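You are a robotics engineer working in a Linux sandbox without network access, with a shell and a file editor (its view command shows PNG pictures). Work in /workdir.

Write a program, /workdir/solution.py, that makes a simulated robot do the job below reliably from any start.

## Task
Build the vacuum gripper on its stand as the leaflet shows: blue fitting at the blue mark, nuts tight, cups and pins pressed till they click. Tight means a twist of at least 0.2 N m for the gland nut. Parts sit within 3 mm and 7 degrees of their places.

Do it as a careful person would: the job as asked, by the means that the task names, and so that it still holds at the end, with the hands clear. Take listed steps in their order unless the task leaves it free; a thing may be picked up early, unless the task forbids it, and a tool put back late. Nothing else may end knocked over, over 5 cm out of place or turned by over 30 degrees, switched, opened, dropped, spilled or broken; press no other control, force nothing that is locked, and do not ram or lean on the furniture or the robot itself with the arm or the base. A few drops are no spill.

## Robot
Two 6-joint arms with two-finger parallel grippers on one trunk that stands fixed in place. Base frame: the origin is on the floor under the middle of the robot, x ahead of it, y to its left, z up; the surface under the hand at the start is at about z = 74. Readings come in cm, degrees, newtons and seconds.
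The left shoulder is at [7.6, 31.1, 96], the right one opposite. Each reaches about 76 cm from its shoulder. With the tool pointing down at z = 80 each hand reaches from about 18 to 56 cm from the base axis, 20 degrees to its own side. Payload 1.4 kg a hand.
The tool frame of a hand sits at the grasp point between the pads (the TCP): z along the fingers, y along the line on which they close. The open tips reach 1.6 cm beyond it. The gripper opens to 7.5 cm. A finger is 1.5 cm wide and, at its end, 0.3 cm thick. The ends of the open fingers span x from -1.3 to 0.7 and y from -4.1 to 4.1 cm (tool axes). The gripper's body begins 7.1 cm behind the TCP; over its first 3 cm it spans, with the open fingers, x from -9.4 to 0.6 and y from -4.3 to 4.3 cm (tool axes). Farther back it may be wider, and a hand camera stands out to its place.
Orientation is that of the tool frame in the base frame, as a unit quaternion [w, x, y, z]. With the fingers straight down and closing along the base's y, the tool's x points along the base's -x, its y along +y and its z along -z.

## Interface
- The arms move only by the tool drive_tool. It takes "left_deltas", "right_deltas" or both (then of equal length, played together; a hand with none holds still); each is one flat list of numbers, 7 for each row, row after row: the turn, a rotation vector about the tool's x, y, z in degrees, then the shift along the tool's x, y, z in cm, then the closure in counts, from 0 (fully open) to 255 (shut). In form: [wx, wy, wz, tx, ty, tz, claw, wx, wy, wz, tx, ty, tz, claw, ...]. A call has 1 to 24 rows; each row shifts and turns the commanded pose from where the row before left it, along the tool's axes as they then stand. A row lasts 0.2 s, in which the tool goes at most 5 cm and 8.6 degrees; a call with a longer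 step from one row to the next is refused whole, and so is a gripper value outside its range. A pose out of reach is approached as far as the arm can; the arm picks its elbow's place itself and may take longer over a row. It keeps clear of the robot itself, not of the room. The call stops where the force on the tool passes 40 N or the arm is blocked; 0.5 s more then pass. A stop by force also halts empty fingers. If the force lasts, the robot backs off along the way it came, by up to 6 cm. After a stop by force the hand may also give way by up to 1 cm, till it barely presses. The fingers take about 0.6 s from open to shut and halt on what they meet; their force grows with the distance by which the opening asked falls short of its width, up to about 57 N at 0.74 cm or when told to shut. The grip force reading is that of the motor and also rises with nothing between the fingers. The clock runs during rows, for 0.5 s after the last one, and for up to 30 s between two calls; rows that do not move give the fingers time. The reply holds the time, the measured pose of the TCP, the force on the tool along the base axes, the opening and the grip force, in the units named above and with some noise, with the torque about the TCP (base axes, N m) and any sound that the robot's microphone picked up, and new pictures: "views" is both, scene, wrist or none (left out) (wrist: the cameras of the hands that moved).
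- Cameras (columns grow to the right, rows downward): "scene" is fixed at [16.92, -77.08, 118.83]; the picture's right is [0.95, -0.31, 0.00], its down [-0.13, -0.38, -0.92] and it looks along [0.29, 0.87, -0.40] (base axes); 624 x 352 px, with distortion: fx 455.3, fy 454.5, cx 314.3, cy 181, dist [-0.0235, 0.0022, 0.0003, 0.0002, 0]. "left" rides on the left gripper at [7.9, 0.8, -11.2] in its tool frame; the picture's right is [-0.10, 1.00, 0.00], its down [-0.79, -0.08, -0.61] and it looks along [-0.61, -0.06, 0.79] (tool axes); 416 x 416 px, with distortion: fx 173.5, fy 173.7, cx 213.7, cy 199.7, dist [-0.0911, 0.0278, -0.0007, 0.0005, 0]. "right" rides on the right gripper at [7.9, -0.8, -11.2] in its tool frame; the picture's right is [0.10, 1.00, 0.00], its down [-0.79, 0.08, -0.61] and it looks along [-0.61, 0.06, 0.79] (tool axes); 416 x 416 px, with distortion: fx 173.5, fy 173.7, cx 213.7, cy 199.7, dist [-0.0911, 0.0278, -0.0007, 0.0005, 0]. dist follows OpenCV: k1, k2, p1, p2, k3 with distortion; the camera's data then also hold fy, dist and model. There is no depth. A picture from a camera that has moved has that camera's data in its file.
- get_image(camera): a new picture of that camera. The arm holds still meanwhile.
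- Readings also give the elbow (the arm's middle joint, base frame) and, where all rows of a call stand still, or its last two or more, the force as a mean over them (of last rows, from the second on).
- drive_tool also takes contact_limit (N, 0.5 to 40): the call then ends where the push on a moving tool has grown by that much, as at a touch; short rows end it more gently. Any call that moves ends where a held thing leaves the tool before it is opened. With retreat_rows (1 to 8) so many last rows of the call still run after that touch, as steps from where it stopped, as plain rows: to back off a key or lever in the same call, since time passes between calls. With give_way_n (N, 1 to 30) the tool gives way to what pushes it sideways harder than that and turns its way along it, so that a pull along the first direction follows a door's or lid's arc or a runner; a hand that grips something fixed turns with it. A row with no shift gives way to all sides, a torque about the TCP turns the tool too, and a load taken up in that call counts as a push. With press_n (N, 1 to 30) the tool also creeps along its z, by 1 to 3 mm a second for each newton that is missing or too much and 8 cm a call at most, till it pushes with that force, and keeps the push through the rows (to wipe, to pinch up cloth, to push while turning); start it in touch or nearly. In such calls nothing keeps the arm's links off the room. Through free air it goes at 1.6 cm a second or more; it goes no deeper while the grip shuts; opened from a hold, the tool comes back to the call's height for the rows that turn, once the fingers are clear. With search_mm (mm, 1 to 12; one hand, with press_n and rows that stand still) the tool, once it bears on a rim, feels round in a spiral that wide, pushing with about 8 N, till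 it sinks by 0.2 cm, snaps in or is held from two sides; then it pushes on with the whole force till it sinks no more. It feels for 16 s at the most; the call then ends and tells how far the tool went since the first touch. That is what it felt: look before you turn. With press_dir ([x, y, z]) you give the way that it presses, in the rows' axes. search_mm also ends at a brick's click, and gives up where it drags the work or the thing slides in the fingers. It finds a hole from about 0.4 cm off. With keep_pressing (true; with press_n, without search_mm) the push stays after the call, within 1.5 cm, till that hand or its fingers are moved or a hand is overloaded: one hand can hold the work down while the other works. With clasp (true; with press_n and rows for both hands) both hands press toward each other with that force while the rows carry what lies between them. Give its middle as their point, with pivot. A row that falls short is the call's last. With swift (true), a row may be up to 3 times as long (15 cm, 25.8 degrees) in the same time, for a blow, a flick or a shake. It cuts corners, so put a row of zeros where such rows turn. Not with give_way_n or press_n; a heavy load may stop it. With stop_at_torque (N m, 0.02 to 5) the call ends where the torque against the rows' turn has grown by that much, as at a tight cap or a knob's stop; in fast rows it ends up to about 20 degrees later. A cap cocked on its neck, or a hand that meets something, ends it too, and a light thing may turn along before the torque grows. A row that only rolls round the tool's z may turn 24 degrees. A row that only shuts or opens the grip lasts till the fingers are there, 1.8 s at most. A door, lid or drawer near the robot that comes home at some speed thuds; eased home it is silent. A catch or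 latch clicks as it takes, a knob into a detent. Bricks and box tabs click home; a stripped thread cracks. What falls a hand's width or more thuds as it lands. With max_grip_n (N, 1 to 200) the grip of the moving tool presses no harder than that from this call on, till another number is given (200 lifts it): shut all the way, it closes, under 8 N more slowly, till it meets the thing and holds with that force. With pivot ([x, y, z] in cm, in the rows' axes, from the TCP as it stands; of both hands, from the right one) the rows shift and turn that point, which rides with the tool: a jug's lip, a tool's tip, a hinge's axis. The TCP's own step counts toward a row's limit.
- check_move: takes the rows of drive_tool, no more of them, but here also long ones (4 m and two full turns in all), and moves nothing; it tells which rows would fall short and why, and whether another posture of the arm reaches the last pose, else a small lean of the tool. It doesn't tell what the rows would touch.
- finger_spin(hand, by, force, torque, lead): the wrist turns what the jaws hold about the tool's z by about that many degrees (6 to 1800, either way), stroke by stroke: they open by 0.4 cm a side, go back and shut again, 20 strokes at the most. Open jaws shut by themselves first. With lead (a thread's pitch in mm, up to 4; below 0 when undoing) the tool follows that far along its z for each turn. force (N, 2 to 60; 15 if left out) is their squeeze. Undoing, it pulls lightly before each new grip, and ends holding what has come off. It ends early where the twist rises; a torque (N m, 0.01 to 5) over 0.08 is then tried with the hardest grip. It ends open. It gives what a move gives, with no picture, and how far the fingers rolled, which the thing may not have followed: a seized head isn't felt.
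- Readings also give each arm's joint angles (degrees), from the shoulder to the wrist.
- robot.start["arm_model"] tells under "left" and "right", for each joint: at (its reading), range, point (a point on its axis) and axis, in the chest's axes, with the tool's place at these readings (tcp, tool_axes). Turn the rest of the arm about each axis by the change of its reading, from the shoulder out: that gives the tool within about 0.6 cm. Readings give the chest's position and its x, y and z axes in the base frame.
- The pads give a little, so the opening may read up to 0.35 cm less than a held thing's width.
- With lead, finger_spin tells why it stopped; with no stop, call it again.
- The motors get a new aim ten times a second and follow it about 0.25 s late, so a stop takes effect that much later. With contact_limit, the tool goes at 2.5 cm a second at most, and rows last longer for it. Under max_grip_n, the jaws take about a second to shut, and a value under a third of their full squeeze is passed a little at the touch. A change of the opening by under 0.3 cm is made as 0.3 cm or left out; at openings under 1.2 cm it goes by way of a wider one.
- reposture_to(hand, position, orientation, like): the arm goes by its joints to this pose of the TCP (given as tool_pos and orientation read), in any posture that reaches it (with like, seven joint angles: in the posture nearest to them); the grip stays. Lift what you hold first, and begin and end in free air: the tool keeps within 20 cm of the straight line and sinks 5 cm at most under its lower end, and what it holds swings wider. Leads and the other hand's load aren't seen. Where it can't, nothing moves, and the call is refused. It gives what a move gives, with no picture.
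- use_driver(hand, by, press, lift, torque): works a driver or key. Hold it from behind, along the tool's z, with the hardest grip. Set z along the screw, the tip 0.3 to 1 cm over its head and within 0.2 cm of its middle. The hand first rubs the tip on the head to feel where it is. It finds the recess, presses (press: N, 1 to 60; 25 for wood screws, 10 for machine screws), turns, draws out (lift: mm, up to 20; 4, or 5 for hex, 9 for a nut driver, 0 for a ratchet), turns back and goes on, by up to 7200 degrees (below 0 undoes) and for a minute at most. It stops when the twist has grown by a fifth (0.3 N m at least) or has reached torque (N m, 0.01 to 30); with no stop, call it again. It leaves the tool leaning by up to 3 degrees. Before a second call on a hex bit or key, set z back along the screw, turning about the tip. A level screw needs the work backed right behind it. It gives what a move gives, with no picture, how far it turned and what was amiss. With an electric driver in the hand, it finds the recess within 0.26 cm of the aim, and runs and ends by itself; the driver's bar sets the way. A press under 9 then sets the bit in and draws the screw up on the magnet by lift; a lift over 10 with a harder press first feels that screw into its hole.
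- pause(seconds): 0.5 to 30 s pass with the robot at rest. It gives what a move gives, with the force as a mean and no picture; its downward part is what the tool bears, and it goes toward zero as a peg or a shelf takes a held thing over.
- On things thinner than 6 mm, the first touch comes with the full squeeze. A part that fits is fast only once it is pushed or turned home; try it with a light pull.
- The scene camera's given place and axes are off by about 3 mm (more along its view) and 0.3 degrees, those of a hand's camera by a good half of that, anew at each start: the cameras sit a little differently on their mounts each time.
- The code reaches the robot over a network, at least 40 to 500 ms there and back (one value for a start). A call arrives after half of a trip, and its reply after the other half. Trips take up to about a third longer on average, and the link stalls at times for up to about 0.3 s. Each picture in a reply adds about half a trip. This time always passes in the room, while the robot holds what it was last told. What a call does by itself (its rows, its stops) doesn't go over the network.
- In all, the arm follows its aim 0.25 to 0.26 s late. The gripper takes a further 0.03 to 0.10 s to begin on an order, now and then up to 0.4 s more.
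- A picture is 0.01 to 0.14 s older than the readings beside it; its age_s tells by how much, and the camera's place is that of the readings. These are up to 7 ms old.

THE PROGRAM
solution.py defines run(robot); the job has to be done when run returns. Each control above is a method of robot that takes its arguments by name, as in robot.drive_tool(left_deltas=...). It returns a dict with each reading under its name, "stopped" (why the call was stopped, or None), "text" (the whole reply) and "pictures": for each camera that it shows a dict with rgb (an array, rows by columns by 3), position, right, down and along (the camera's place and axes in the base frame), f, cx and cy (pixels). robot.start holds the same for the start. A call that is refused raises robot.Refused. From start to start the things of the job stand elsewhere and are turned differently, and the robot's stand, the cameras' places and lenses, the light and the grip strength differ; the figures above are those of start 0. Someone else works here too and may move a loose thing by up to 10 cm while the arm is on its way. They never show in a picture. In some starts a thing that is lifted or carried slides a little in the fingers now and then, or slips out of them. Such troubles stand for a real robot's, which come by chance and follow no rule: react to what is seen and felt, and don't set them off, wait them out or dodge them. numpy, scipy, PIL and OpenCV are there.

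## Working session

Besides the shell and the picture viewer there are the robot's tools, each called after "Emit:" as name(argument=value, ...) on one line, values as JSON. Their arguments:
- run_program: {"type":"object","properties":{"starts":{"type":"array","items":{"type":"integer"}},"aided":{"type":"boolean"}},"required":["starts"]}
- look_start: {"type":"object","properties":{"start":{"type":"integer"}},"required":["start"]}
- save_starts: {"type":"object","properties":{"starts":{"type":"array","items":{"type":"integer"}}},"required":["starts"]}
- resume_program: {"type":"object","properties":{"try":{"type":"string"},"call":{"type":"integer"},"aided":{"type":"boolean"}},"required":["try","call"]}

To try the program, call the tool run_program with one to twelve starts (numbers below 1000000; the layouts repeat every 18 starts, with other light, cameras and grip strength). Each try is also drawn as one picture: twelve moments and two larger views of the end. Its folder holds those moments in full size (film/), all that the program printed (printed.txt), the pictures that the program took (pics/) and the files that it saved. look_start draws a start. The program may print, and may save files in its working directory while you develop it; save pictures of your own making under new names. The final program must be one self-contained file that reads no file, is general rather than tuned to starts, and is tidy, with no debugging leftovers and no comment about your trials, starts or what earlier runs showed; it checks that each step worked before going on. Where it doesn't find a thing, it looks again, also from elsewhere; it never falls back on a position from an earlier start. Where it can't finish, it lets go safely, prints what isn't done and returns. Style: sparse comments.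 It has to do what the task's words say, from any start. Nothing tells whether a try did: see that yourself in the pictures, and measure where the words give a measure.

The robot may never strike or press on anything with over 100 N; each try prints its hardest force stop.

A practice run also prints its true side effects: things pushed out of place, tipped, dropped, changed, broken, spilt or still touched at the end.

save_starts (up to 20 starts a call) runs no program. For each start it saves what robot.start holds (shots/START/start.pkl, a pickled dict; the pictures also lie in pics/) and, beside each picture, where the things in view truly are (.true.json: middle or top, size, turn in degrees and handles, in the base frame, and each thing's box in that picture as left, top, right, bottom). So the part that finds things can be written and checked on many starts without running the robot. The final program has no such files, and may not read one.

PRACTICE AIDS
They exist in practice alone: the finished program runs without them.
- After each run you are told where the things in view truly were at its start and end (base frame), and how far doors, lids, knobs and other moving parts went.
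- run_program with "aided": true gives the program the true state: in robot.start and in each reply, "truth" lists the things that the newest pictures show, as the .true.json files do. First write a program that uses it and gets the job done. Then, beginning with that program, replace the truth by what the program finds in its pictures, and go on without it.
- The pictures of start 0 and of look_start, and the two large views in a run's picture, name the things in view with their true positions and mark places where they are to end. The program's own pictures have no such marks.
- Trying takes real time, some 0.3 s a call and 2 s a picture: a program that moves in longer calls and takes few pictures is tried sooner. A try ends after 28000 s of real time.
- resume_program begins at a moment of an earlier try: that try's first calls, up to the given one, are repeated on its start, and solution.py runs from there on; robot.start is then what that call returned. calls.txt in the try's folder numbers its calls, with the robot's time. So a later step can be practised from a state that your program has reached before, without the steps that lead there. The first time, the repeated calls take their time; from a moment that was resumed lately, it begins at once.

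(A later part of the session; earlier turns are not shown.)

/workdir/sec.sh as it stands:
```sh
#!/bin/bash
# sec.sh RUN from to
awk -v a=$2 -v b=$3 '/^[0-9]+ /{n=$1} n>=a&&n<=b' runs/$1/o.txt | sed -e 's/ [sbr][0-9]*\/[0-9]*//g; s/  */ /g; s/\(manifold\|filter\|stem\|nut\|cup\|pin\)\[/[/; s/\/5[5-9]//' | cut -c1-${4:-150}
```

```bash
cd /workdir; cat src/g_plan.py src/f_arm.py
```

```text
from f_arm import *

PAD, EYE = np.array([-0.1, 0.0, 1.25]), np.array([7.9, 0.0, -11.2])
# For each kind: the height of the fingertips over its foot, its width, and the opening that clears it.
GRIPS = {'filter': (0.6, 0.91, 2.0), 'stem': (2.0, 0.84, 2.2), 'nut': (0.25, 2.6, 3.5), 'cup': (0.45, 1.5, 2.6),
         'pin': (2.8, 1.15, 1.7), 'manifold': (0.75, 3.0, 4.4)}


def pinch(kind, foot, heading, tilt):
    """The tool pose that holds an upright part whose foot is at this point."""
    R = aim(heading, tilt)
    corner = min((R @ (np.array([x, 0, 1.6]) - PAD))[2] for x in (0.6, -0.7))
    return foot + UP * (GRIPS[kind][0] - corner) - R @ PAD, R


def nip(point, heading, tilt):
    """The tool pose that has the lowest corners of the pads at a point."""
    R = aim(heading, tilt)
    return point - R @ [np.clip(tilt / 60, -0.35, 0.35) - 0.05, 0, 1.35], R


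def bearing(v):
    return np.degrees(np.arctan2(v[1], v[0]))


def waist(part):
    return part.at(UP * 0.58 * LENGTHS[part.kind]) - UP * 0.15 * (part.kind == 'nut')


def lowest(bodies):
    return min(b.at(surface(s) if isinstance(s, Cone) else s.points)[:, 2].min() for b in bodies for s in b.solids)


class Site:
    """The surroundings of one place of work, for judging hand poses there."""

    def __init__(self, bench, centre, work=None):
        points = np.vstack([b.at(surface(s)) for b in bench.large + bench.parts if b is not work for s in b.solids])
        self.shut = work and GRIPS[work.kind][1]
        self.points = points[np.linalg.norm(points[:, :2] - centre[:2], axis=1) < 23]
        self.back = max(bench.stand.p[0] + 9, centre[0] + 4.5)

    def clearance(self, pose, width):
        """The least gap between the hand and its surroundings, or between the camera's line of sight and the trunk."""
        hulls = hand_hulls(width) + (hand_hulls(self.shut)[:6] if self.shut else [])
        x, y, z = (np.vstack([h.points for h in hulls]) @ pose[1].T + pose[0]).T
        local = (self.points[self.points[:, 2] > z.min() - 0.15] - pose[0]) @ pose[1]
        gaps = [(local @ h.planes[:, :3].T + h.planes[:, 3]).max(1).min(initial=9) for h in hulls]
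        leaflet = (self.back + 0.42 * (z - TABLE) - x).min()
        sight = np.linspace(EYE, PAD, 15) @ pose[1].T + pose[0]
        trunk = np.maximum(np.r_[x, sight[:, 0]] - 17.8, np.r_[z, sight[:, 2]] - 86).min()
        return min(*gaps, leaflet, trunk, 5 * (z.min() - TABLE))

    def cost(self, arm, pose, width, rise):
        """How awkward the pose is for this arm, with room to rise from it; infinite where it won't do."""
        cost = 0.0
        for height in (rise, 0):
            q = arm.tool.joints_for(raised(pose, height))
            margin = arm.kin.margin(q)
            if margin < 2:
                return np.inf
            cost += 4 / margin + (35 / (q[2] - arm.kin.zero[2])) ** 2 + (q[5] / 130) ** 2
        cost += sum(np.exp(-np.square((q - failed) / 35).sum()) for failed in arm.setbacks[1:]) * 2
        wrist = arm.kin.chain(q)[2][4] - self.points
        gap = np.maximum(np.hypot(*wrist.T[:2]) - 6.5, wrist[:, 2] - 4.6).min(initial=self.clearance(pose, width))
        return cost + 8 * max(0.6 - gap, 0) ** 2 + 50 * max(0.1 - gap, 0) if gap > -0.3 else np.inf


def cheapest(options, complaint):
    cost, *plan = min(options, key=lambda option: option[0], default=[np.inf])
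    if cost == np.inf:
        raise Unfinished(complaint)
    return plan


def best_heading(site, arm, pose, width, rise):
    return min((site.cost(arm, pose(h), width, rise) + (h / 90) ** 2, h) for h in range(-130, 131, 10))


def plan_part(bench, arms, part, seat):
    """The arm, tilt and two headings with which a part is best taken and set in; no second heading: by way of the mat."""
    direct, detours, easiest = [], [], np.inf
    for arm in arms:
        sites = [(Site(bench, p, part), p) for p in (part.p, seat, clearing(bench, arm, part))]
        for tilt in range(-30, 51, 5):
            (take, first), (put, second), (aside, _) = (
                best_heading(site, arm, lambda h: pinch(part.kind, p, h, tilt), GRIPS[part.kind][2], 6) for site, p in sites)
            put += ((tilt - 12) / 14) ** 2
            easiest = min(easiest, put)
            direct.append((take + put, arm, tilt, first, second))
            detours.append((take + aside + (tilt / 30) ** 2 + (3 if part.kind == 'filter' and part not in bench.last_seen else 50), arm, tilt, first, None))
    detours = [] if part.kind in SOCKETED else [(cost + easiest, *plan) for cost, *plan in detours]
    return cheapest(direct + detours, f'a {part.kind} is out of reach')


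def plan_views(bench, arms, spot, count):
    """Poses from which a hand camera sees a spot closely and steeply, each from another side."""
    site, options, chosen = Site(bench, spot), [], []
    for arm, heading, tilt, height, ahead in product(arms, range(-120, 121, 30), (-12, 5, 22), (9, 15), (-1, 5)):
        pose = np.r_[spot[:2], TABLE + height] + rz(heading)[:, 0] * ahead, aim(heading, tilt)
        eye = pose[0] + pose[1] @ EYE
        rays = spot + np.array([[0.8, 0, 0.6], [-0.8, 0, 0.6], [0, 0.8, 0.6], [0, -0.8, 0.6], [0, 0, 0.6]]) - eye
        hidden = cast(bench.large + bench.parts, eye, unit(rays))[0] < np.linalg.norm(rays, axis=1) - 1
        cost = site.cost(arm, pose, 7.5, 0) + 2 * hidden.sum() + height / 3 + np.linalg.norm(rays[4, :2]) / 3
        if site.clearance(pose, 7.5) > 1.5 and cost < np.inf:
            options.append((cost, unit(rays[4]), arm, pose))
    for _ in range(min(count, len(options))):
        costs = [o[0] + sum(8 * np.exp(-np.square((o[1] - c[1]) / 0.3).sum()) + 4 * (o[2] is not c[2]) for c in chosen) for o in options]
        chosen.append(options.pop(np.argmin(costs)))
    return [option[2:] for option in chosen]


def clearing(bench, arm, part):
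    """A free spot on the mat within easy reach of the arm."""
    spots = np.array([(x, y, TABLE) for x in np.arange(26, bench.stand.p[0], 2) for y in range(-36, 37, 2)])
    taken = np.vstack([b.at(surface(s))[::3] for b in bench.large + bench.parts if b is not part for s in b.solids])
    gaps = np.array([np.linalg.norm((taken - spot)[:, :2], axis=1).min() for spot in spots])
    room = np.minimum(gaps, 9) + 3 * np.minimum(bench.inset(spots), 8)
    return spots[np.argmax(room - np.linalg.norm(spots[:, :2] - [36, 14 * arm.sign], axis=1) / 6)]


def plan_aside(bench, arms, arm, tilt):
    """The pose over the place where a held part is put down, and whether that place is its hole in the rack."""
    part = arm.held
    axis, centre = part.R[:, 2] @ arm.tool.R, (waist(part) - arm.tool.p) @ arm.tool.R
    upright = (aim(0, tilt) @ axis)[2]
    socketed = part.kind in SOCKETED and upright > 0.95
    spot = compose(bench.rack.pose, bench.homes[part])[0] if socketed else clearing(bench, arm, part)
    site, width, options = Site(bench, spot, part), GRIPS[part.kind][2], []
    for heading in range(-130, 131, 10):
        R = aim(heading, tilt)
        pose = spot + UP * (0.58 * LENGTHS[part.kind] + 0.8) - R @ centre, R
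        cost = min(site.cost(arm, pose, width, 2.5), 99) + (heading / 90) ** 2
        if abs(upright) < 0.5:
            grasps = [nip(spot + UP * 0.6, bearing(R @ axis) + flip, lean) for flip, lean in ((180, 45), (0, -30))]
            cost += min(20, *(site.cost(other, grasp, width, 4) for other, grasp in product(arms, grasps)))
        options.append((cost, raised(pose, 2.5), socketed))
    return cheapest(options, 'there is no room on the mat')


def plan_tumble(bench, arms, part):
    """How a fallen part is taken, and the tilt at which it is put down again: nearer to upright, or at least in the open."""
    axis, width, site = part.R[:, 2], GRIPS[part.kind][2], Site(bench, part.p, part)
    lean = lambda v: np.degrees(np.arccos(np.clip(abs(v[2]) if part.kind == 'filter' else v[2], -1, 1)))
    headings = range(-120, 121, 30) if lean(axis) > 135 else (bearing(axis), bearing(-axis))
    allowed = 6 if part.kind in SOCKETED else 41 if part.kind == 'nut' and lean(axis) < 135 else 21
    tilts, options = range(-45, 61, 5), []
    for arm in arms:
        foot = compose(bench.rack.pose, bench.homes[part])[0] if part.kind in SOCKETED else clearing(bench, arm, part)
        there, point = Site(bench, foot, part), foot + UP * (0.58 * LENGTHS[part.kind] + 0.3)
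        put = {tilt: best_heading(there, arm, lambda h: nip(point, h, tilt), width, 4)[0] for tilt in tilts}
        for heading, first in product(headings, tilts):
            pose = nip(waist(part), heading, first)
            take = site.cost(arm, pose, width + 0.6, 4) + 200 * max(0.5 - site.clearance(pose, width + 0.6), 0)
            options.append((take + 30 + abs(first) / 2, arm, heading, first, first))
            for second in tilts:
                short = 90 - lean(axis) + lean(aim(0, second) @ pose[1].T @ axis)
                if short < allowed:
                    options.append((take + put[second] + (short / 7) ** 2, arm, heading, first, second))
    return cheapest(options, f'a fallen {part.kind} is out of reach')


def plan_strokes(bench, arms, nut):
    """The arm, tilt and the two headings between which a nut is best turned."""
    site, options = Site(bench, nut.p, nut), []
    for arm, tilt in product(arms, range(0, 41, 5)):
        headings = np.arange(-130, 131, 10)
        costs = np.array([site.cost(arm, pinch('nut', nut.p, h, tilt), 3.8, 5) for h in headings])
        for i, j in product(range(len(costs)), repeat=2):
            if 3 <= j - i <= 15:
                options.append((costs[i:j + 1].max() + 60 / (j - i) + (tilt / 10) ** 2, arm, tilt, headings[j], headings[i]))
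    return cheapest(options, 'a nut cannot be turned')


def bar_grasp(pose, along, heading, tilt, lean=0):
    R = rot([lean, 0, 0]) @ aim(heading, tilt)
    return compose(pose, (np.array([along, 0, 0.75 + abs(tilt) / 100 + abs(lean) / 30]) - R @ PAD, R))


def plan_manifold(bench, arms, goal):
    """The next carry of the manifold: to the goal, or to a free place from which another grasp gets it there."""
    bar = bench.manifold
    grasps = list(product(arms, (0, -2, 2, -4, 4), (0, 180), (-25, -15, 0, 12, 25, 35)))

    def judge(pose, grasps, leans):
        site, costs = Site(bench, pose[0], bar), {}
        site.back = max(site.back, pose[0][0] + 6)
        for arm, *grasp in grasps:
            options = []
            for lean in leans:
                if not options or min(options)[0] > abs(lean) / 2 + 2:
                    options.append((site.cost(arm, bar_grasp(pose, *grasp, lean), 4.4, 4) + abs(lean) / 2, lean))
            if min(options)[0] < np.inf:
                costs[(arm, *grasp)] = min(options)[0] + (grasp[0] / 4) ** 2 + ((grasp[2] - 8) / 25) ** 2, min(options)[1]
        return costs

    def shortlist(costs):
        ranked = sorted(costs, key=costs.get)
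        return [g for arm, heading in product(arms, (0, 180)) for g in [g for g in ranked if g[::2] == (arm, heading)][:3]]

    take, put = judge(bar.pose, grasps, (0, -5, 5, -10, 10, -15, 15)), judge(goal, grasps, (0, -3, 3, -6, 6, -9, 9))
    options = [(take[g][0] + put[g][0], g, goal, put[g][1]) for g in take if g in put]
    if min([o[0] for o in options], default=99) > 13:
        others = np.vstack([b.at(surface(s)) for b in bench.large[:3] for s in b.solids])
        places = []
        for x, y, yaw in product(range(26, 50, 3), range(-24, 31, 4), range(0, 360, 15)):
            pose = np.array([x, y, TABLE]), rz(yaw)
            extent = 11.2 * abs(pose[1][0, 0]) + 2
            gap = (np.abs((others - pose[0]) @ pose[1] + [0, 0.8, 0])[:, :2] - [11.2, 2.4]).max(1).min()
            if gap > 1.2 and 20.5 + extent < x < bench.stand.p[0] + 6 - extent:
                places.append((abs(x - 34) / 10 + abs(y) / 20 + 1 / gap, yaw, pose))
        for yaw in range(0, 360, 15):
            for cost, _, pose in sorted((p for p in places if p[1] == yaw), key=lambda p: p[0])[:8:2]:
                down = judge(pose, shortlist(take), (0,))
                onward = [c[0] + put[g][0] for g, c in judge(pose, shortlist(put) if down else [], (0,)).items()]
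                options += [(take[g][0] + c[0] + min(onward) + cost + 2, g, pose, 0) for g, c in down.items() if onward]
    grasp, pose, lean = cheapest(options, 'the manifold is out of reach')
    return grasp[0], grasp[1:], take[grasp][1], pose, lean
from e_find import *


class Unfinished(Exception):
    """The job cannot go on."""


class Setback(Unfinished):
    """A step has failed and may be tried again."""


def raised(pose, height):
    return pose[0] + UP * height, pose[1]


def between(a, b, stride, swing):
    """Poses on the straight way from a to b, in steps no longer than the stride and the swing."""
    way, turn = b[0] - a[0], rotvec(a[1].T @ b[1])
    n = int(max(np.linalg.norm(way) / stride, np.linalg.norm(turn) / swing)) + 1
    return [(a[0] + way * s, a[1] @ rot(turn * s)) for s in np.arange(1, n + 1) / n]


class Arm:
    """Moves one hand. Poses are true ones, as the bench estimates them; each joint is led by its friction's play."""
    PLAY = np.array([0.02, 0.23, 0.08, 0.68, 0.4, 0.8])
    SERVO_GIVE = np.array([0.15, 0.15, 0.2, 0.45, 1.5, 1.5])  # degrees per N m
    WHOLE_GIVE = np.array([0.2, 0.2, 0.25, 0.9, 2.0, 2.0])

    def __init__(self, robot, bench, side):
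        self.robot, self.bench, self.side = robot, bench, side
        self.tool, self.kin = bench.tools[side], bench.tools[side].kin
        self.sign = 1 if side == 'left' else -1
        self.claw, self.reply, self.view, self.heard = 0.0, robot.start, None, ''
        self.sense, self.strain, self.setbacks = np.zeros(6), np.zeros(6), []

    @property
    def push(self):
        return self.reply[self.side + '_ft_force'][2]

    @property
    def twist(self):
        return self.reply[self.side + '_wrist_torque'][2]

    @property
    def clicked(self):
        return 'snap' in self.heard or 'click' in self.heard

    @property
    def held(self):
        return next((body for body in self.bench.bodies() if body.parent is self.tool), None)

    def command(self, q):
        return compose(self.kin.forward(q + self.strain + self.PLAY * self.sense), self.tool.slip)

    def send(self, path, hold=0, look=False, **options):
        swing = 25 if options.get('swift') else 8.5
        path = path[:1] + [pose for a, b in zip(path, path[1:]) for pose in between(a, b, 4.9, swing)]
        rows = [np.r_[rotvec(a[1].T @ b[1]), a[1].T @ (b[0] - a[0]), self.claw] for a, b in zip(path, path[1:])]
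        rows += [np.r_[np.zeros(6), self.claw]] * hold
        for i in range(0, len(rows), 24):
            if look and i + 24 >= len(rows):
                options['views'] = 'wrist'
            try:
                self.reply = self.robot.drive_tool(**{self.side + '_deltas': np.ravel(rows[i:i + 24]).tolist()}, **options)
            except self.robot.Refused as refusal:
                raise Setback(refusal)
            self.heard += self.reply.get('heard') or ''
            self.bench.read(self.reply)
            if self.reply['stopped'] or 'out of reach' in self.reply['text']:
                self.sense, self.strain = np.zeros(6), np.zeros(6)
                if not self.reply['stopped']:
                    raise Setback('a place is out of reach')
                break
        if self.held and self.tool.width < 0.3:
            body = self.held
            self.bench.lose(body)
            raise Setback(f'a {body.kind} slipped out of the fingers')
        if look:
            self.look(self.reply.get('pictures'))
        return self.reply['stopped']

    def rates(self, point):
        """How a point that rides with the hand shifts and turns for a degree of each joint."""
        J = self.tool.jacobian[:, :6]
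        return np.vstack([J[:3] + np.radians(np.cross(J[3:].T, point)).T, J[3:]])

    def torques(self, force):
        return np.degrees(self.rates(self.tool.at([0, 0, 1.5]))[:3]).T @ force / 100

    def drive(self, joints, keep=1.0, **options):
        """Goes through these joint readings; in contact it books how far the command runs ahead as strain."""
        joints = [self.tool.q] + joints
        path = [self.command(joints[0])]
        for a, b, strain in zip(joints, joints[1:], np.linspace(self.strain, self.strain * keep, len(joints))[1:]):
            self.sense, self.strain = np.clip(self.sense + (b - a) / 0.05, -1, 1) * keep, strain
            path.append(self.command(b))
        stopped = self.send(path, **options)
        short = np.linalg.norm(self.kin.forward(joints[-1])[0] - self.tool.reading[0]) > 2.5
        if (self.tool.bound or short) and not stopped:
            self.strain = self.strain + joints[-1] - self.tool.q
        if short and keep and not self.tool.bound:
            self.relax()
            raise Setback('something is in the way of the arm')
        return stopped

    def relax(self):
        """Takes the command back to where the hand is, so that it no longer pushes."""
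        back = (self.WHOLE_GIVE - self.SERVO_GIVE) * self.torques(UP * self.tool.load)
        self.tool.bound = False
        self.drive(list(np.linspace(self.tool.q, self.tool.q + back, 3 + int(self.tool.load / 8))[1:]), keep=0)

    def look(self, pictures=None):
        pictures = pictures or self.robot.get_image(camera=self.side)['pictures']
        self.view = View(pictures[self.side], self.bench.cameras[self.side])
        self.bench.digest(self.view)

    def joints(self, pose):
        """The joint readings for a pose; where it is out of reach the hand leans as little as will do."""
        across = np.cross(UP, unit(pose[0] * [1, 1, 0] - np.r_[self.kin.base, 0]))
        for lean in sorted(range(-40, 41, 2), key=abs):
            q = self.tool.joints_for((pose[0], rot(across * lean) @ pose[1]))
            if self.kin.margin(q) > 1 and q[2] - self.kin.zero[2] > 15:
                return q
        raise Setback('a place is out of reach')

    def follow(self, poses, **options):
        return self.drive([self.joints(pose) for pose in poses], **options)

    def move(self, pose, stride=1.0, **options):
        return self.follow(between(self.tool.pose, pose, stride, 6), **options)

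    def lift(self, height, stride=1.5, **options):
        return self.move(raised(self.tool.pose, height), stride, **options)

    def aloft(self, pose):
        """The pose, raised until the hand and what it holds are over all things on the table."""
        carried = self.bench.bodies(self.tool)
        top = max(b.at(surface(s))[:, 2].max() for b in self.bench.large + self.bench.parts if b not in carried for s in b.solids)
        points = [(b.at(surface(s)) - self.tool.p) @ self.tool.R for b in carried for s in b.solids]
        low = (np.vstack(points + [h.points for h in hand_hulls(4)]) @ pose[1][2]).min() + pose[0][2]
        return raised(pose, max(top + 2 + 2 * (self.held is self.bench.manifold) - low, 0))

    def travel(self, pose, **options):
        """Rises, swings across by the joints and comes down on the pose."""
        rise, fall = ([self.joints(p) for p in [end] + between(end, self.aloft(end), 1.6, 6)] for end in (self.tool.pose, pose))
        for n in range(1, 99):
            path = np.linspace(rise[-1], fall[-1], n + 1)
            if all(len(between(*map(self.kin.forward, pair), 3.5, 7)) == 1 for pair in zip(path, path[1:])):
                break
        across = [self.joints(self.aloft(self.tool.pose_at(q))) for q in path[1:-1]]
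        return self.drive(rise[1:] + across + fall[::-1], hold=1, **options)

    def grip(self, width, force=200, **options):
        self.claw = float(np.clip(255 * (1 - width / 7.5), 0, 255))
        self.send([], hold=1 + (width == 0), max_grip_n=force, **options)

    def open(self, width):
        self.tool.bound = False
        for _ in range(3):
            if self.claw == 255 or self.tool.width < width - 0.3:
                self.grip(width)
        self.strain = np.zeros(6)

    def creep(self, point, shift, turn, rows, force=0.0, **options):
        """A small move of a point that rides with the hand: sideways first and without the wrist, whose play is large."""
        J = self.rates(point)
        aside = np.linalg.solve(J, np.r_[0, 0, 0, turn]) + np.r_[np.linalg.solve(J[:3, :3], shift * [1, 1, 0]), 0, 0, 0]
        down = np.linalg.solve(J, np.eye(6)[2]) * shift[2] + self.WHOLE_GIVE * self.torques(-UP * force)
        return self.drive([self.tool.q + aside * min(i / 2, 1) + down * i / rows for i in range(1, rows + 1)], **options)
```

```bash
cd /workdir; cat src/e_find.py; cat build.py; cat ev.sh s.sh verify.py
```

```text
from d_est import *

NOWHERE = np.array([-500.0, 0, TABLE]), np.eye(3)
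CELL = 0.5
GRID = np.stack(np.meshgrid(np.arange(10, 80, CELL), np.arange(-52, 60, CELL), indexing='ij'), -1)
SPOTS = np.pad(GRID[::2, ::2], ((0, 0), (0, 0), (0, 1)), constant_values=TABLE)


class Bench(World):
    """The things of the job, and the ways to find them in pictures."""

    def __init__(self, start):
        super().__init__()
        self.tools = {side: Tool(self, start, side) for side in ('left', 'right')}
        self.refresh()
        self.cameras = {side: hand_camera(self, tool) for side, tool in self.tools.items()}
        self.large = [Frame(self, kind, None, NOWHERE, [0] * 6) for kind in ('stand', 'rack', 'board', 'manifold')]
        self.stand, self.rack, self.board, self.manifold = self.large
        self.parts = [Frame(self, kind, tray, (np.array(p, float), np.eye(3)), [0.03, 0.03, 0.01, 0.5, 0.5, 0])
                      for tray in (self.rack, self.board) for kind, *p in SLOTS[tray.kind]]
        self.homes = {part: part.local for part in self.parts}
        self.missing, self.last_seen, self.mat = set(self.large), {}, np.zeros(SPOTS.shape[:2])

    def read(self, reply):
        for tool in self.tools.values():
            tool.read(reply)
        self.refresh()

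    def in_sight(self, view, X):
        rays = unit(np.reshape(X, (-1, 3)) - view.p)
        return view.within(view.project(X)) & (cast(list(self.tools.values()), view.p, rays)[1] == 0)

    def chart(self, view):
        """Counts for each spot of the table's plane whether the picture shows mat there."""
        shown = view.sample(view.project(SPOTS)[None], view.shades['mat'].astype(np.float32))[0] > 0.5
        self.mat += (self.in_sight(view, SPOTS) * np.where(shown, 1, -1)).reshape(self.mat.shape)

    def inset(self, points):
        """How far inside the mat's rim the points lie."""
        labels = cv2.connectedComponents(np.uint8(binary_opening(self.mat > 0, np.ones((3, 3)))))[1]
        near = labels[np.linalg.norm(SPOTS - self.stand.p, axis=2) < 28]
        sides = ConvexHull(np.vstack([SPOTS[np.isin(labels, near[near > 0])], self.stand.at(self.stand.solids[0].points)])[:, :2]).equations
        return -(points[:, :2] @ sides[:, :2].T + sides[:, 2]).max(1)

    def plan_view(self, body):
        """Points of the body and of a rim of mat as seen from above, by colour class, in the body's frame."""
        cells = np.mgrid[-17:17.1:CELL, -9:9.1:CELL, :1].reshape(3, -1).T
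        eye = body.at([0, 0, 2000])
        rays = unit(body.at(cells) - eye)
        depth, material, _, _ = cast(self.bodies(body), eye, rays)
        cells[:, 2] = np.where(material > 0, (eye + rays * depth[:, None] - body.p) @ body.R[:, 2], 0.6)
        solid = (material > 0).reshape(69, -1)
        rim = (binary_dilation(solid, iterations=3) & ~binary_dilation(solid)).ravel()
        shade = np.array([SHADES.get(name, '') for name in MATERIALS])[material]
        shade[(material == 0) & ~rim] = ''
        return {name: cells[shade == name] for name in set(shade) - {''}}

    def locate(self, view, body):
        """Best colour match of a thing that stands on the table: its score and pose."""
        seen = self.in_sight(view, SPOTS + UP * 1.5).reshape(self.mat.shape).repeat(2, 0).repeat(2, 1)
        layers, best = [], (0.0, body.pose)
        for name, points in self.plan_view(body).items():
            uv = view.project(np.dstack([GRID, np.full(GRID.shape[:2], TABLE + points[:, 2].mean())])).reshape(GRID.shape)
            layer = np.clip(view.sample(uv, view.shades[name].astype(np.float32)), 0, 1)
            if name in ('yellow', 'red', 'blue'):
                layer = (cv2.dilate(layer, np.ones((3, 3))) + cv2.dilate(layer, np.ones((5, 5)))) / 2
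            layers.append((np.where(view.within(uv) & seen, layer, 0.25).astype(np.float32), points))
        for yaw in range(0, 360, 5):
            score = on_mat(GRID).astype(np.float32)
            for layer, points in layers:
                kernel = np.zeros((73, 73), np.float32)
                np.add.at(kernel, tuple(np.rint(rz(yaw)[:2] @ points.T / CELL).astype(int) + 36), 1 / len(points))
                score *= np.maximum(cv2.filter2D(layer, -1, kernel, borderType=cv2.BORDER_CONSTANT), 0)
            if score.max() > best[0]:
                best = score.max(), (np.r_[GRID.reshape(-1, 2)[score.argmax()], TABLE], rz(yaw))
        return best[0] ** (3 / len(layers)), best[1]

    def agreement(self, view, *bodies):
        fits = [view.fits[b] for b in self.bodies() if b.kind != 'stem' and set(bodies) & set(b.lineage())]
        share, amount = np.reshape(fits, (-1, 2)).T
        return share @ amount / max(amount.sum(), 1e-6)

    def acquire(self, view, body):
        """Finds a thing on the table afresh; keeps the result only where its whole outline fits."""
        score, (p, R) = self.locate(view, body)
        saved, best = self.save(), (0.72, None, view.fits)
        corners = np.array([[x, y, 1.0] for x in (0.9, -0.9) for y in (0.8, -0.8)]) * body.solids[0].points.max(0)
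        for along in (0, -1.2, 1.2, -2.4, 2.4) if score > 0.35 else ():
            self.restore(saved)
            self.place(body, None, (p + R[:, 0] * along, R), [10, 10, 0.01, 0.03, 0.03, 30])
            self.expect(body, view.camera, compose(invert(view.camera.pose), body.pose), [1.2, 1.2, 99, 99, 99, 4])
            self.observe(view)
            self.observe(view)
            fit = min(view.fits[body][0], self.agreement(view, body)) + 0.1 * (body is self.manifold)
            if fit > best[0] and self.in_sight(view, body.at(corners)).sum() >= 3:
                best = fit, self.save(), view.fits
        self.restore(best[1] or saved)
        view.p, view.R, view.fits = *view.camera.pose, best[2]
        if best[1]:
            self.missing.discard(body)

    def lose(self, body):
        self.missing.add(body)
        self.last_seen[body] = body.p
        self.place(body, None, NOWHERE, [0] * 6)

    def strays(self, view, part):
        """Patches of a part's colour, on the mat or on a known thing, that nothing known explains, as lists of pixels."""
        height, width = view.rgb.shape[:2]
        rays = view.rays(np.mgrid[:height:2, :width:2].reshape(2, -1).T[:, ::-1] + 0.5)
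        depth, material, _, _ = cast(self.bodies(), view.p, rays)
        material[~on_mat(view.p + rays * depth[:, None])] = -1
        material = material.reshape((height + 1) // 2, -1).repeat(2, 0).repeat(2, 1)[:height, :width]
        if part.kind == 'stem':
            mask = binary_closing(~view.shades['mat'] & ~binary_dilation(material != 0, iterations=3), iterations=2)
        else:
            plain = np.isin(material, [MATERIALS.index(name) for name in ('mat', 'white', 'alu', 'bar')])
            mask = view.shades[SHADES[MATERIALS[part.solids[0].material]]] & plain
        count, labels = cv2.connectedComponents(cv2.morphologyEx(np.uint8(mask), cv2.MORPH_OPEN, np.ones((3, 3))))
        patches = []
        for patch in (binary_fill_holes(labels == i) for i in range(1, count)):
            ring = binary_dilation(patch, iterations=6) & ~binary_dilation(patch, iterations=3)
            if patch.sum() < 2500 and (view.shades['mat'] | (material > 0))[ring].mean() > 0.5:
                patches.append(np.argwhere(patch)[:, ::-1])
        return patches

    def explain(self, view, part, patch):
        """For each way in which a part can rest, the pose that looks most like the patch."""
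        low, high = patch.min(0) - 14, patch.max(0) + 15
        uv = np.mgrid[low[0]:high[0], low[1]:high[1]].reshape(2, -1).T
        shown = np.zeros(high - low, bool)
        shown[tuple((patch - low).T)] = True
        shown, rays = shown.ravel(), view.rays(uv)
        behind = cast(self.bodies(), view.p, rays)[0] * view.within(uv, 0)
        for floor, (lean, height) in product((0, 0.78, 1.8), RESTS[part.kind]):
            for yaw in range(0, 360, 15) if lean % 180 else (0,):
                R = rz(yaw) @ rot([0, lean, 0])
                half = R[:, 2] * LENGTHS[part.kind] / 2
                spot = lambda pixels: view.on_table(pixels.mean(0), floor + height + half[2])[0]
                ghost = SimpleNamespace(p=spot(patch) - half, R=R, solids=part.solids, rest=(floor, lean, yaw))
                depth, _, owner, _ = cast(self.large, np.r_[spot(patch)[:2], TABLE + 20], -UP[None])
                if abs(20 - depth[0] - floor) > 0.2:
                    break
                for _ in range(2):
                    depth, _, hit, _ = cast([ghost], view.p, rays)
                    drawn = (hit == 0) & (depth < behind)
                    if drawn.any():
                        ghost.p = ghost.p + spot(patch) - spot(uv[drawn])
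                ghost.overlap, ghost.support = (drawn & shown).sum() / (drawn | shown).sum(), self.large[owner[0]] if floor else None
                yield ghost

    def guesses(self, view, part):
        return [ghost for patch in self.strays(view, part) for ghost in self.explain(view, part, patch) if ghost.overlap > 0.35]

    def recover(self, view, part, guesses, earlier):
        """Finds a lost part afresh from its guesses in two pictures; keeps the result only where its outline fits."""
        pairs = [(a.overlap + b.overlap - np.linalg.norm(a.p - b.p) / 5, a) for a in guesses for b in earlier if a.rest == b.rest]
        pairs.sort(key=lambda pair: -pair[0])
        saved, best = self.save(), (1.2, None)
        for score, ghost in (pair for pair in pairs[:6] if pair[0] > max(pairs[0][0] - 0.1, 0.8)):
            self.restore(saved)
            self.place(part, None, (ghost.p, ghost.R), [0.02] * 3 + [0.5] * 3)
            self.loosen(part, [0.3, 0.3, 0, 0, 0, 8], (part.at(UP * LENGTHS[part.kind] / 2), np.eye(3)))
            self.attach(part, ghost.support)
            self.observe(view, self.missing - {part})
            score += view.fits[part][0] / 2 + 0.03 * part.R[2, 2]
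            if score > best[0]:
                best = score, self.save()
        self.restore(best[1] or saved)
        view.p, view.R = view.camera.pose
        if best[1]:
            self.missing.discard(part)

    def filled(self, view, x):
        """Tells whether bronze shows in a port's mouth, and none of it stands out."""
        patch = np.mgrid[-0.3:0.31:0.1, -0.3:0.31:0.1, :1].reshape(3, -1).T
        spots = [x, 0, PORT_TOP], [x - 1.8 * np.sign(x), 0, BAR_TOP]
        colours = view.sample(np.array([view.project(self.manifold.at(patch + spot)) for spot in spots])).clip(0) + 10
        mouth, beside = np.log(colours[..., 0] / colours[..., 2])
        sight = self.manifold.at(spots[0]) - view.p
        across = unit(np.cross(sight, UP))
        window = np.mgrid[-0.8:0.81:0.05, -0.8:0.81:0.05].reshape(2, -1).T @ [across, np.cross(unit(sight), across)]
        bronze = view.sample(view.project(view.p + sight + window)[None], np.float32(view.shades['yellow'] | view.shades['red']))
        return mouth.mean() > np.median(beside) + 0.21 and bronze.sum() * 0.05 ** 2 < 0.52 + max(-unit(sight)[2] - 0.85, 0) * 2

    def refit(self, view, body, spread, about=None):
        """Lets a body that fits badly move by about the spread, and keeps that where it fits clearly better."""
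        saved, fits = self.save(), view.fits
        if fits[body][0] < 0.55 and body.kind != 'stem':
            self.loosen(body, spread, about)
            self.observe(view, self.missing)
            if view.fits[body][0] < max(fits[body][0] + 0.2, 0.5):
                self.restore(saved)
                view.p, view.R, view.fits = *view.camera.pose, fits

    def digest(self, view):
        """Takes a picture in. A thing that is not where it was is sought nearby."""
        saved = self.save()
        self.observe(view, self.missing)
        shown = sorted((b for b in self.large if view.fits[b][1] > 20), key=lambda b: -view.fits[b][1])
        for body in [b for b in shown if not b.parent]:
            if self.agreement(view, *shown) > 0.55:
                break
            self.restore(saved)
            view.p, view.R = view.camera.pose
            score, pose = self.locate(view, body)
            if score > 0.35:
                self.expect(body, view.camera, compose(invert(view.camera.pose), pose), [1, 1, 99, 99, 99, 4])
            self.observe(view, self.missing)
        for body in shown:
            if body is not self.stand and not body.parent and self.agreement(view, body) < 0.4:
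                self.restore(saved)
                self.loosen(body, [1, 1, 0, 0, 0, 5])
                self.observe(view, self.missing)
                if self.agreement(view, body) < 0.7:
                    self.restore(saved)
                    self.observe(view, self.missing)
import sys,glob,re,pickle,zlib,base64
parts=[re.sub(r'^from [a-z]_\w+ import \*\n+','',open(f).read()).rstrip() for f in sorted(glob.glob('/workdir/src/[a-z]_*.py'))]
s='\n\n\n'.join(parts)+'\n'
if 'final' not in sys.argv:
    c=''
    if len(sys.argv)>2 and sys.argv[2].isdigit(): c=base64.b64encode(zlib.compress(pickle.dumps(pickle.load(open(f'/workdir/runs/{sys.argv[1]}/snaps.pkl','rb'))[1][int(sys.argv[2])]))).decode()
    s+=open('/workdir/dev.py').read()+'CHECK = %r\n'%c+__import__('os').environ.get('X','')+'\n'
open('/workdir/solution.py','w').write(s);compile(s,'solution.py','exec');print(s.count('\n'),'lines')
#!/bin/bash
grep '^!!\|^>> \(fit\|exam\|put_a\|lower\|scout\|take\|tighten\|mount\)' runs/$1/o.txt | sed 's/>> scout \(.\).*@\([0-9]*\).*/\1\2/; s/ [0-9]*s$//; s/>> \(examine\|take\|put_aside\|lower\) \(.\).*@/\1-\2@/; s/ Setback//' | tr '\n' ' ' | sed 's/>> \(fit\|tighten\|mount\)/\n\1/g' | grep "${2:-.}" | cut -c1-${3:-500}
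#!/bin/bash
./sec.sh $1 $2 $3 | grep -v '^>>' | sed 's/ m[0-9]*\/[0-9]*//; s/ T-\?0\.[0-9]*//; s/y-\?[0-9]* t/ t/; s/^ look/ L/; s/ [0-9]*r / /'
import pickle,glob,sys,numpy as np,collections,re
for d in sorted(glob.glob('runs/'+sys.argv[1])):
    L=pickle.load(open(d+'/log.pkl','rb'));F={};snd=collections.Counter();tip={};fm=0
    for i,(n,kw,r) in enumerate(L):
        if r.get('heard'): snd[r['heard'][:30]]+=1
        for s in('left','right'): fm=max(fm,np.linalg.norm(r.get(s+'_ft_force',0)))
        for t in r.get('truth') or []:
            if t['name']=='gripper manifold': M=np.array(t['centre'])
        for t in r.get('truth') or []:
            c=np.array(t['centre'])
            if t['name'].endswith('filter') and M[2]>78 and abs(c[0]-M[0]-.85)<.6 and abs(c[1]-M[1])<10 and c[2]<81: F[round((c[1]-M[1]+9.23)/6.15)]=(round(c[2],1),t['tilt'])
            if t['tilt']>30 and t['name'] not in tip and re.search('cup|nut|pin|filter|rack|board|manifold',t['name']): tip[t['name']]=i
    print(d[5:],[F.get(k) for k in range(4)],dict(snd),tip,'Fmax %d'%fm)
```

```bash
cd /workdir; cat x_cup2.py; ./s.sh 027_start86 195 210; echo; ./s.sh 027_start92 177 192; echo; ./s.sh 027_start94 572 603
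```

```text
LIMIT=3000
def _xrun(self):
    bench=self.bench; arm=self.arms[1]; self.persist(self.survey); F=[15]; g0=Arm.grip; out=open('x.txt','w')
    Arm.grip=lambda a,w,f=200,**k: (g0(a,w,F[0],**k) if f<39 else None) if w==0 else g0(a,w,f,**k)
    cups=[p for p in bench.parts if p.kind=='cup'];n=0;rng=np.random.default_rng(int(bench.board.p[0]*100))
    for i in range(42):
        if not cups: break
        part=cups[i%len(cups)];F[0]=(5,9,15)[int(rng.integers(3))];tilt=int(rng.choice([15,20,25,30]))
        c,first=best_heading(Site(bench,part.p,part),arm,lambda h:pinch('cup',part.p,h,tilt),2.6,6)
        if c>20: continue
        try:
            self.take(arm,part,lambda:pinch('cup',part.p,first,tilt));r=arm.reply;c=part.at(UP)
            T=sorted([t for t in r['truth'] if t['name']=='suction cup'],key=lambda t:np.linalg.norm(t['centre']-c));near=T and np.linalg.norm(T[0]['centre']-c)<2
            loc=part.local[0]-compose(invert(pinch('cup',np.zeros(3),0,tilt)),(np.zeros(3),np.eye(3)))[0]
            print(F[0],tilt,arm.robot.n(),'%.2f %.0f %.2f'%(arm.tool.width,r['right_grasp_force'],arm.view.fits[part][0]),T[0]['tilt'] if near else -1,*loc[::2].round(2),*(bench.board.p-bench.stand.p)[:2].round(2),file=out,flush=True)
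            self.insert(arm,part,lambda:compose(bench.board.pose,bench.homes[part]),0.55,0.2)
            self.release(arm,part,bench.board,2.8);bench.place(part,bench.board,bench.homes[part],[.05,.05,.02,1.5,1.5,0]);arm.lift(4,1.0)
        except Setback as e:
            print('#',F[0],arm.robot.n(),e,file=out,flush=True);self.let_go();cups.remove(part)
    Arm.grip=g0
Job.run=_xrun
195 7r [-33.70 22.47 .81][-.1 -.2] F[-4 -1 6] w1.37/5 
 L [.04 .01 -.00] [-33.73 22.43 .81][.0 -.2]89/16
197 2r [-33.76 22.37 .87][-.1 -.2] F[-5 -0 2] w1.37/5 
198 1r [44.50 -26.43 76.99] F[-6 -1 2] w2.77/0 
199 5r [44.25 -26.46 80.71] F[0 -0 -3] w2.77/0 
200 10r [47.14 -12.27 81.12] F[-1 0 3] w3.17/0 
 L [-.08 .15 -.02] [-33.75 22.39 .78][-.2 -.1]95/35
201 4r [46.99 -12.30 78.01] F[1 1 4] w3.17/0 
 L [.01 -.05 .02] [-33.76 22.38 .78][-.1 -.2]94/22
202 3r [46.98 -12.38 77.30] F[0 -0 3] w3.17/0 
203 3r [46.98 -12.40 76.93] F[-0 1 3] w3.17/0 
204 2r max_gri=9 [47.05 -12.44 76.85] F[-3 -1 2] w1.31/9 
205 5r [-24.40 11.79 4.11][-.6 -1.3] F[-0 -0 -3] w1.31/9 ~[.2 -1.0 .2] t53
 L [-.02 -.08 -.05] [-24.42 11.94 3.95][-.6 -1.6]64/15
206 3r [-24.57 11.23 2.79][-.5 -1.5] F[-8 -3 1] w1.31/9 ~[.1 -.9 .3] t53
207 3r [-24.53 11.37 2.06][-.4 -1.2] F[0 -1 4] w1.31/9 ~[.2 -.8 .3] t53
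 L [.03 -.01 .03] [-24.55 11.38 2.07][-.5 -1.2]78/15
208 3r [-24.50 11.40 1.77][-.5 -1.2] F[-2 -2 3] w1.31/9 ~[.2 -.9 .3] t52
209 7r [-24.40 11.43 1.26][-.5 -1.1] F[-1 -1 2] w1.31/9 ~[.1 -.9 .3] t52
210 7r [-24.41 11.37 .78][-.5 -1.1] F[0 -0 3] w1.31/9 ~[.2 -.9 .3] t52
 L [.00 -.01 -.01] [-24.42 11.38 .76][-.6 -1.1]83/16

177 7r [5.74 -16.47 1.41][.1 -.3] F[-1 -0 6] w1.26/13 ~[.2 -1.2 -.0] t2
178 7r [5.77 -16.00 .96][.1 -1.0] F[1 1 3] w1.26/12 ~[.2 -1.4 .1] t9
 L [.05 .06 .01] [5.71 -15.96 .96][.1 -1.2]74/15
180 1r [36.12 -21.15 77.09] F[-0 -0 2] w2.75/0 ~[.3 -1.5 -.2] t0
181 5r [36.01 -21.12 80.98] F[0 -0 -4] w2.75/0 ~[.3 -1.2 -.0] t0
182 8r [35.74 -25.83 81.03] F[1 -1 2] w3.15/0 ~[.3 -1.2 -.0] t0
 L [-.08 -.05 -.05] [5.74 -16.34 .81][.3 -.1]96/35
183 4r [35.58 -26.86 77.96] F[-0 1 3] w3.15/0 ~[.3 -1.1 -.0] t0
 L [.04 .11 .04] [5.75 -16.34 .81][.4 -.3]96/43
184 3r [35.82 -26.75 77.31] F[0 0 3] w3.15/0 ~[.3 -1.1 -.0] t0
185 3r [35.85 -26.84 76.95] F[-0 0 3] w3.15/0 ~[.3 -1.1 -.0] t0
186 2r max_gri=15 [35.92 -26.60 76.91] F[2 1 2] w1.30/12 ~[.6 -1.1 -.0] t0
187 5r [11.37 -16.94 4.27][.3 .9] F[0 1 -5] w1.15/16 ~[.2 -.8 .0] t84
 L [-.08 .15 -.04] [11.23 -17.00 4.23][.4 1.0]0/15
188 4r [11.01 -16.41 2.72][-.0 -.4] F[-1 -1 2] w1.15/17 ~[.4 -.9 -.1] t84
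189 3r [10.81 -16.39 2.05][-.0 -.6] F[-1 -0 3] w1.15/16 ~[.3 -.9 -.1] t84
 L [.04 .01 -.00] [10.80 -16.37 2.08][.4 -2.9]84/13
190 3r [10.81 -16.30 1.79][.2 -1.6] F[-3 -1 1] w1.15/17 ~[.3 -.9 -.2] t86
191 3r [10.82 -16.57 1.68][.2 -1.3] F[3 0 -1] w1.15/16 ~[.4 -1.0 -.2] t86
192 7r [10.82 -16.69 1.32][.1 -1.3] F[-0 -0 4] w1.13/17 ~[.3 -.8 -.2] t86

572 3r [-35.13 -24.68 1.72][.1 -.2] F[-5 -1 3] w1.30/11 ~[.3 -1.1 .1] t1
573 7r [-35.12 -24.81 1.40][.1 .1] F[1 0 6] w1.30/12 ~[.2 -1.1 -.0] t1
 L [.01 .03 -.05] [-35.09 -24.82 1.35][.0 .2]82/16
575 7r [-35.15 -25.36 1.05][.0 1.4] F[2 0 4] w1.29/11 ~[.3 -1.4 .1] t13
576 2r [-35.19 -25.38 1.04][.0 1.5] F[4 1 -2] w1.29/10 ~[.3 -1.4 .1] t13
577 4r [-35.21 -25.57 2.86][-.1 2.0] F[-0 1 -4] w1.29/11 ~[.2 -1.6 .1] t13
 L [-.02 .05 -.03] [-35.16 -25.54 2.83][-.0 2.0]61/16
578 2r [-35.30 -24.77 2.69][.1 .0] F[-5 0 0] w1.29/11 ~[.3 -1.5 .2] t15
579 3r [-35.31 -24.67 2.22][.2 -.2] F[-0 1 3] w1.29/10 ~[.3 -1.3 .2] t15
 L [.03 .01 .01] [-35.30 -24.70 2.23][.2 -.2]64/16
580 3r [-35.27 -24.73 1.80][.1 -.2] F[0 -0 3] w1.29/11 ~[.3 -1.3 .1] t15
581 7r [-35.28 -24.76 1.38][.2 -.3] F[-2 0 6] w1.29/11 ~[.3 -1.4 .1] t15
 L [.04 -.00 -.02] [-35.28 -24.81 1.35][.1 -.2]58/16
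583 7r [-35.11 -25.67 1.07][-.2 1.7] F[-2 -1 5] w1.29/11 ~[.3 -1.8 .5] t40
584 2r [-35.12 -25.74 1.09][-.2 1.8] F[-0 -0 1] w1.29/11 ~[.3 -1.7 .5] t41
585 4r [-35.08 -25.72 2.88][-.2 2.2] F[-0 -1 -4] w1.29/10 ~[.3 -1.9 .5] t41
 L [-.01 -.00 -.01] [-35.08 -25.71 2.87][-.3 2.3]44/16
586 2r [-35.15 -24.79 2.55][-.0 -.9] F[4 -0 -3] w1.29/11 ~[.4 -1.8 .3] t37
587 3r [-35.27 -25.08 2.16][.3 -.4] F[-4 -1 2] w1.29/11 ~[.3 -1.8 .2] t37
 L [-.03 .02 -.05] [-35.26 -24.99 2.12][.7 -3.1]90/17
588 3r [-35.23 -24.95 1.81][.5 -1.6] F[1 1 3] w1.29/12 ~[.4 -1.8 .4] t35
589 7r [-35.22 -25.02 1.46][.3 -1.4] F[-1 1 2] w1.29/11 ~[.3 -1.9 .2] t35
590 7r [-35.24 -24.94 .88][.3 -1.6] F[-4 -0 3] w1.29/11 ~[.4 -1.9 .2] t35
 L [.01 -.01 -.03] [-35.27 -24.72 .91][.6 -3.8]93/17
592 1r [44.82 -28.43 76.65] F[-5 0 3] w2.79/0 ~[.9 -1.1 -.2] t65
593 5r [44.95 -28.46 80.66] F[-0 1 -4] w2.79/0 ~[1.2 -1.1 -.3] t84
594 7r [44.90 -28.58 81.11] F[-2 1 2] w3.19/0 ~[1.2 -1.1 -.3] t84
 L [-.16 .06 -.12] [-35.24 -24.87 .79][-.0 .0]1/45
595 4r [44.32 -29.31 77.95] F[0 1 4] w3.19/0 ~[.3 -.8 -.3] t84
 L [.06 .02 .05] [-36.20 -24.62 .79][2.4 .3]53/49
596 3r [44.58 -29.30 77.34] F[-3 0 3] w3.19/0 ~[.3 -.8 -.3] t84
597 3r [44.63 -29.33 76.87] F[-2 0 3] w3.19/0 ~[.3 -.8 -.3] t84
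598 2r max_gri=5 [44.62 -29.24 76.82] F[1 0 1] w1.66/3 ~[.4 -.7 -.3] t84
599 5r [-36.12 -24.70 4.16][-.1 .1] F[-1 2 -3] w0.00/0 ~[.5 -1.0 -3.7] t84
!! take Setback a cup slipped out of the fingers @599
600 2r [44.59 -29.32 80.19] F[3 1 -1] w0.00/0 
601 1r [44.44 -29.31 80.12] F[3 -0 -1] w1.20/0 
602 4r [44.69 -29.33 83.83] F[0 0 -4] w1.20/0 
END 1373s
```

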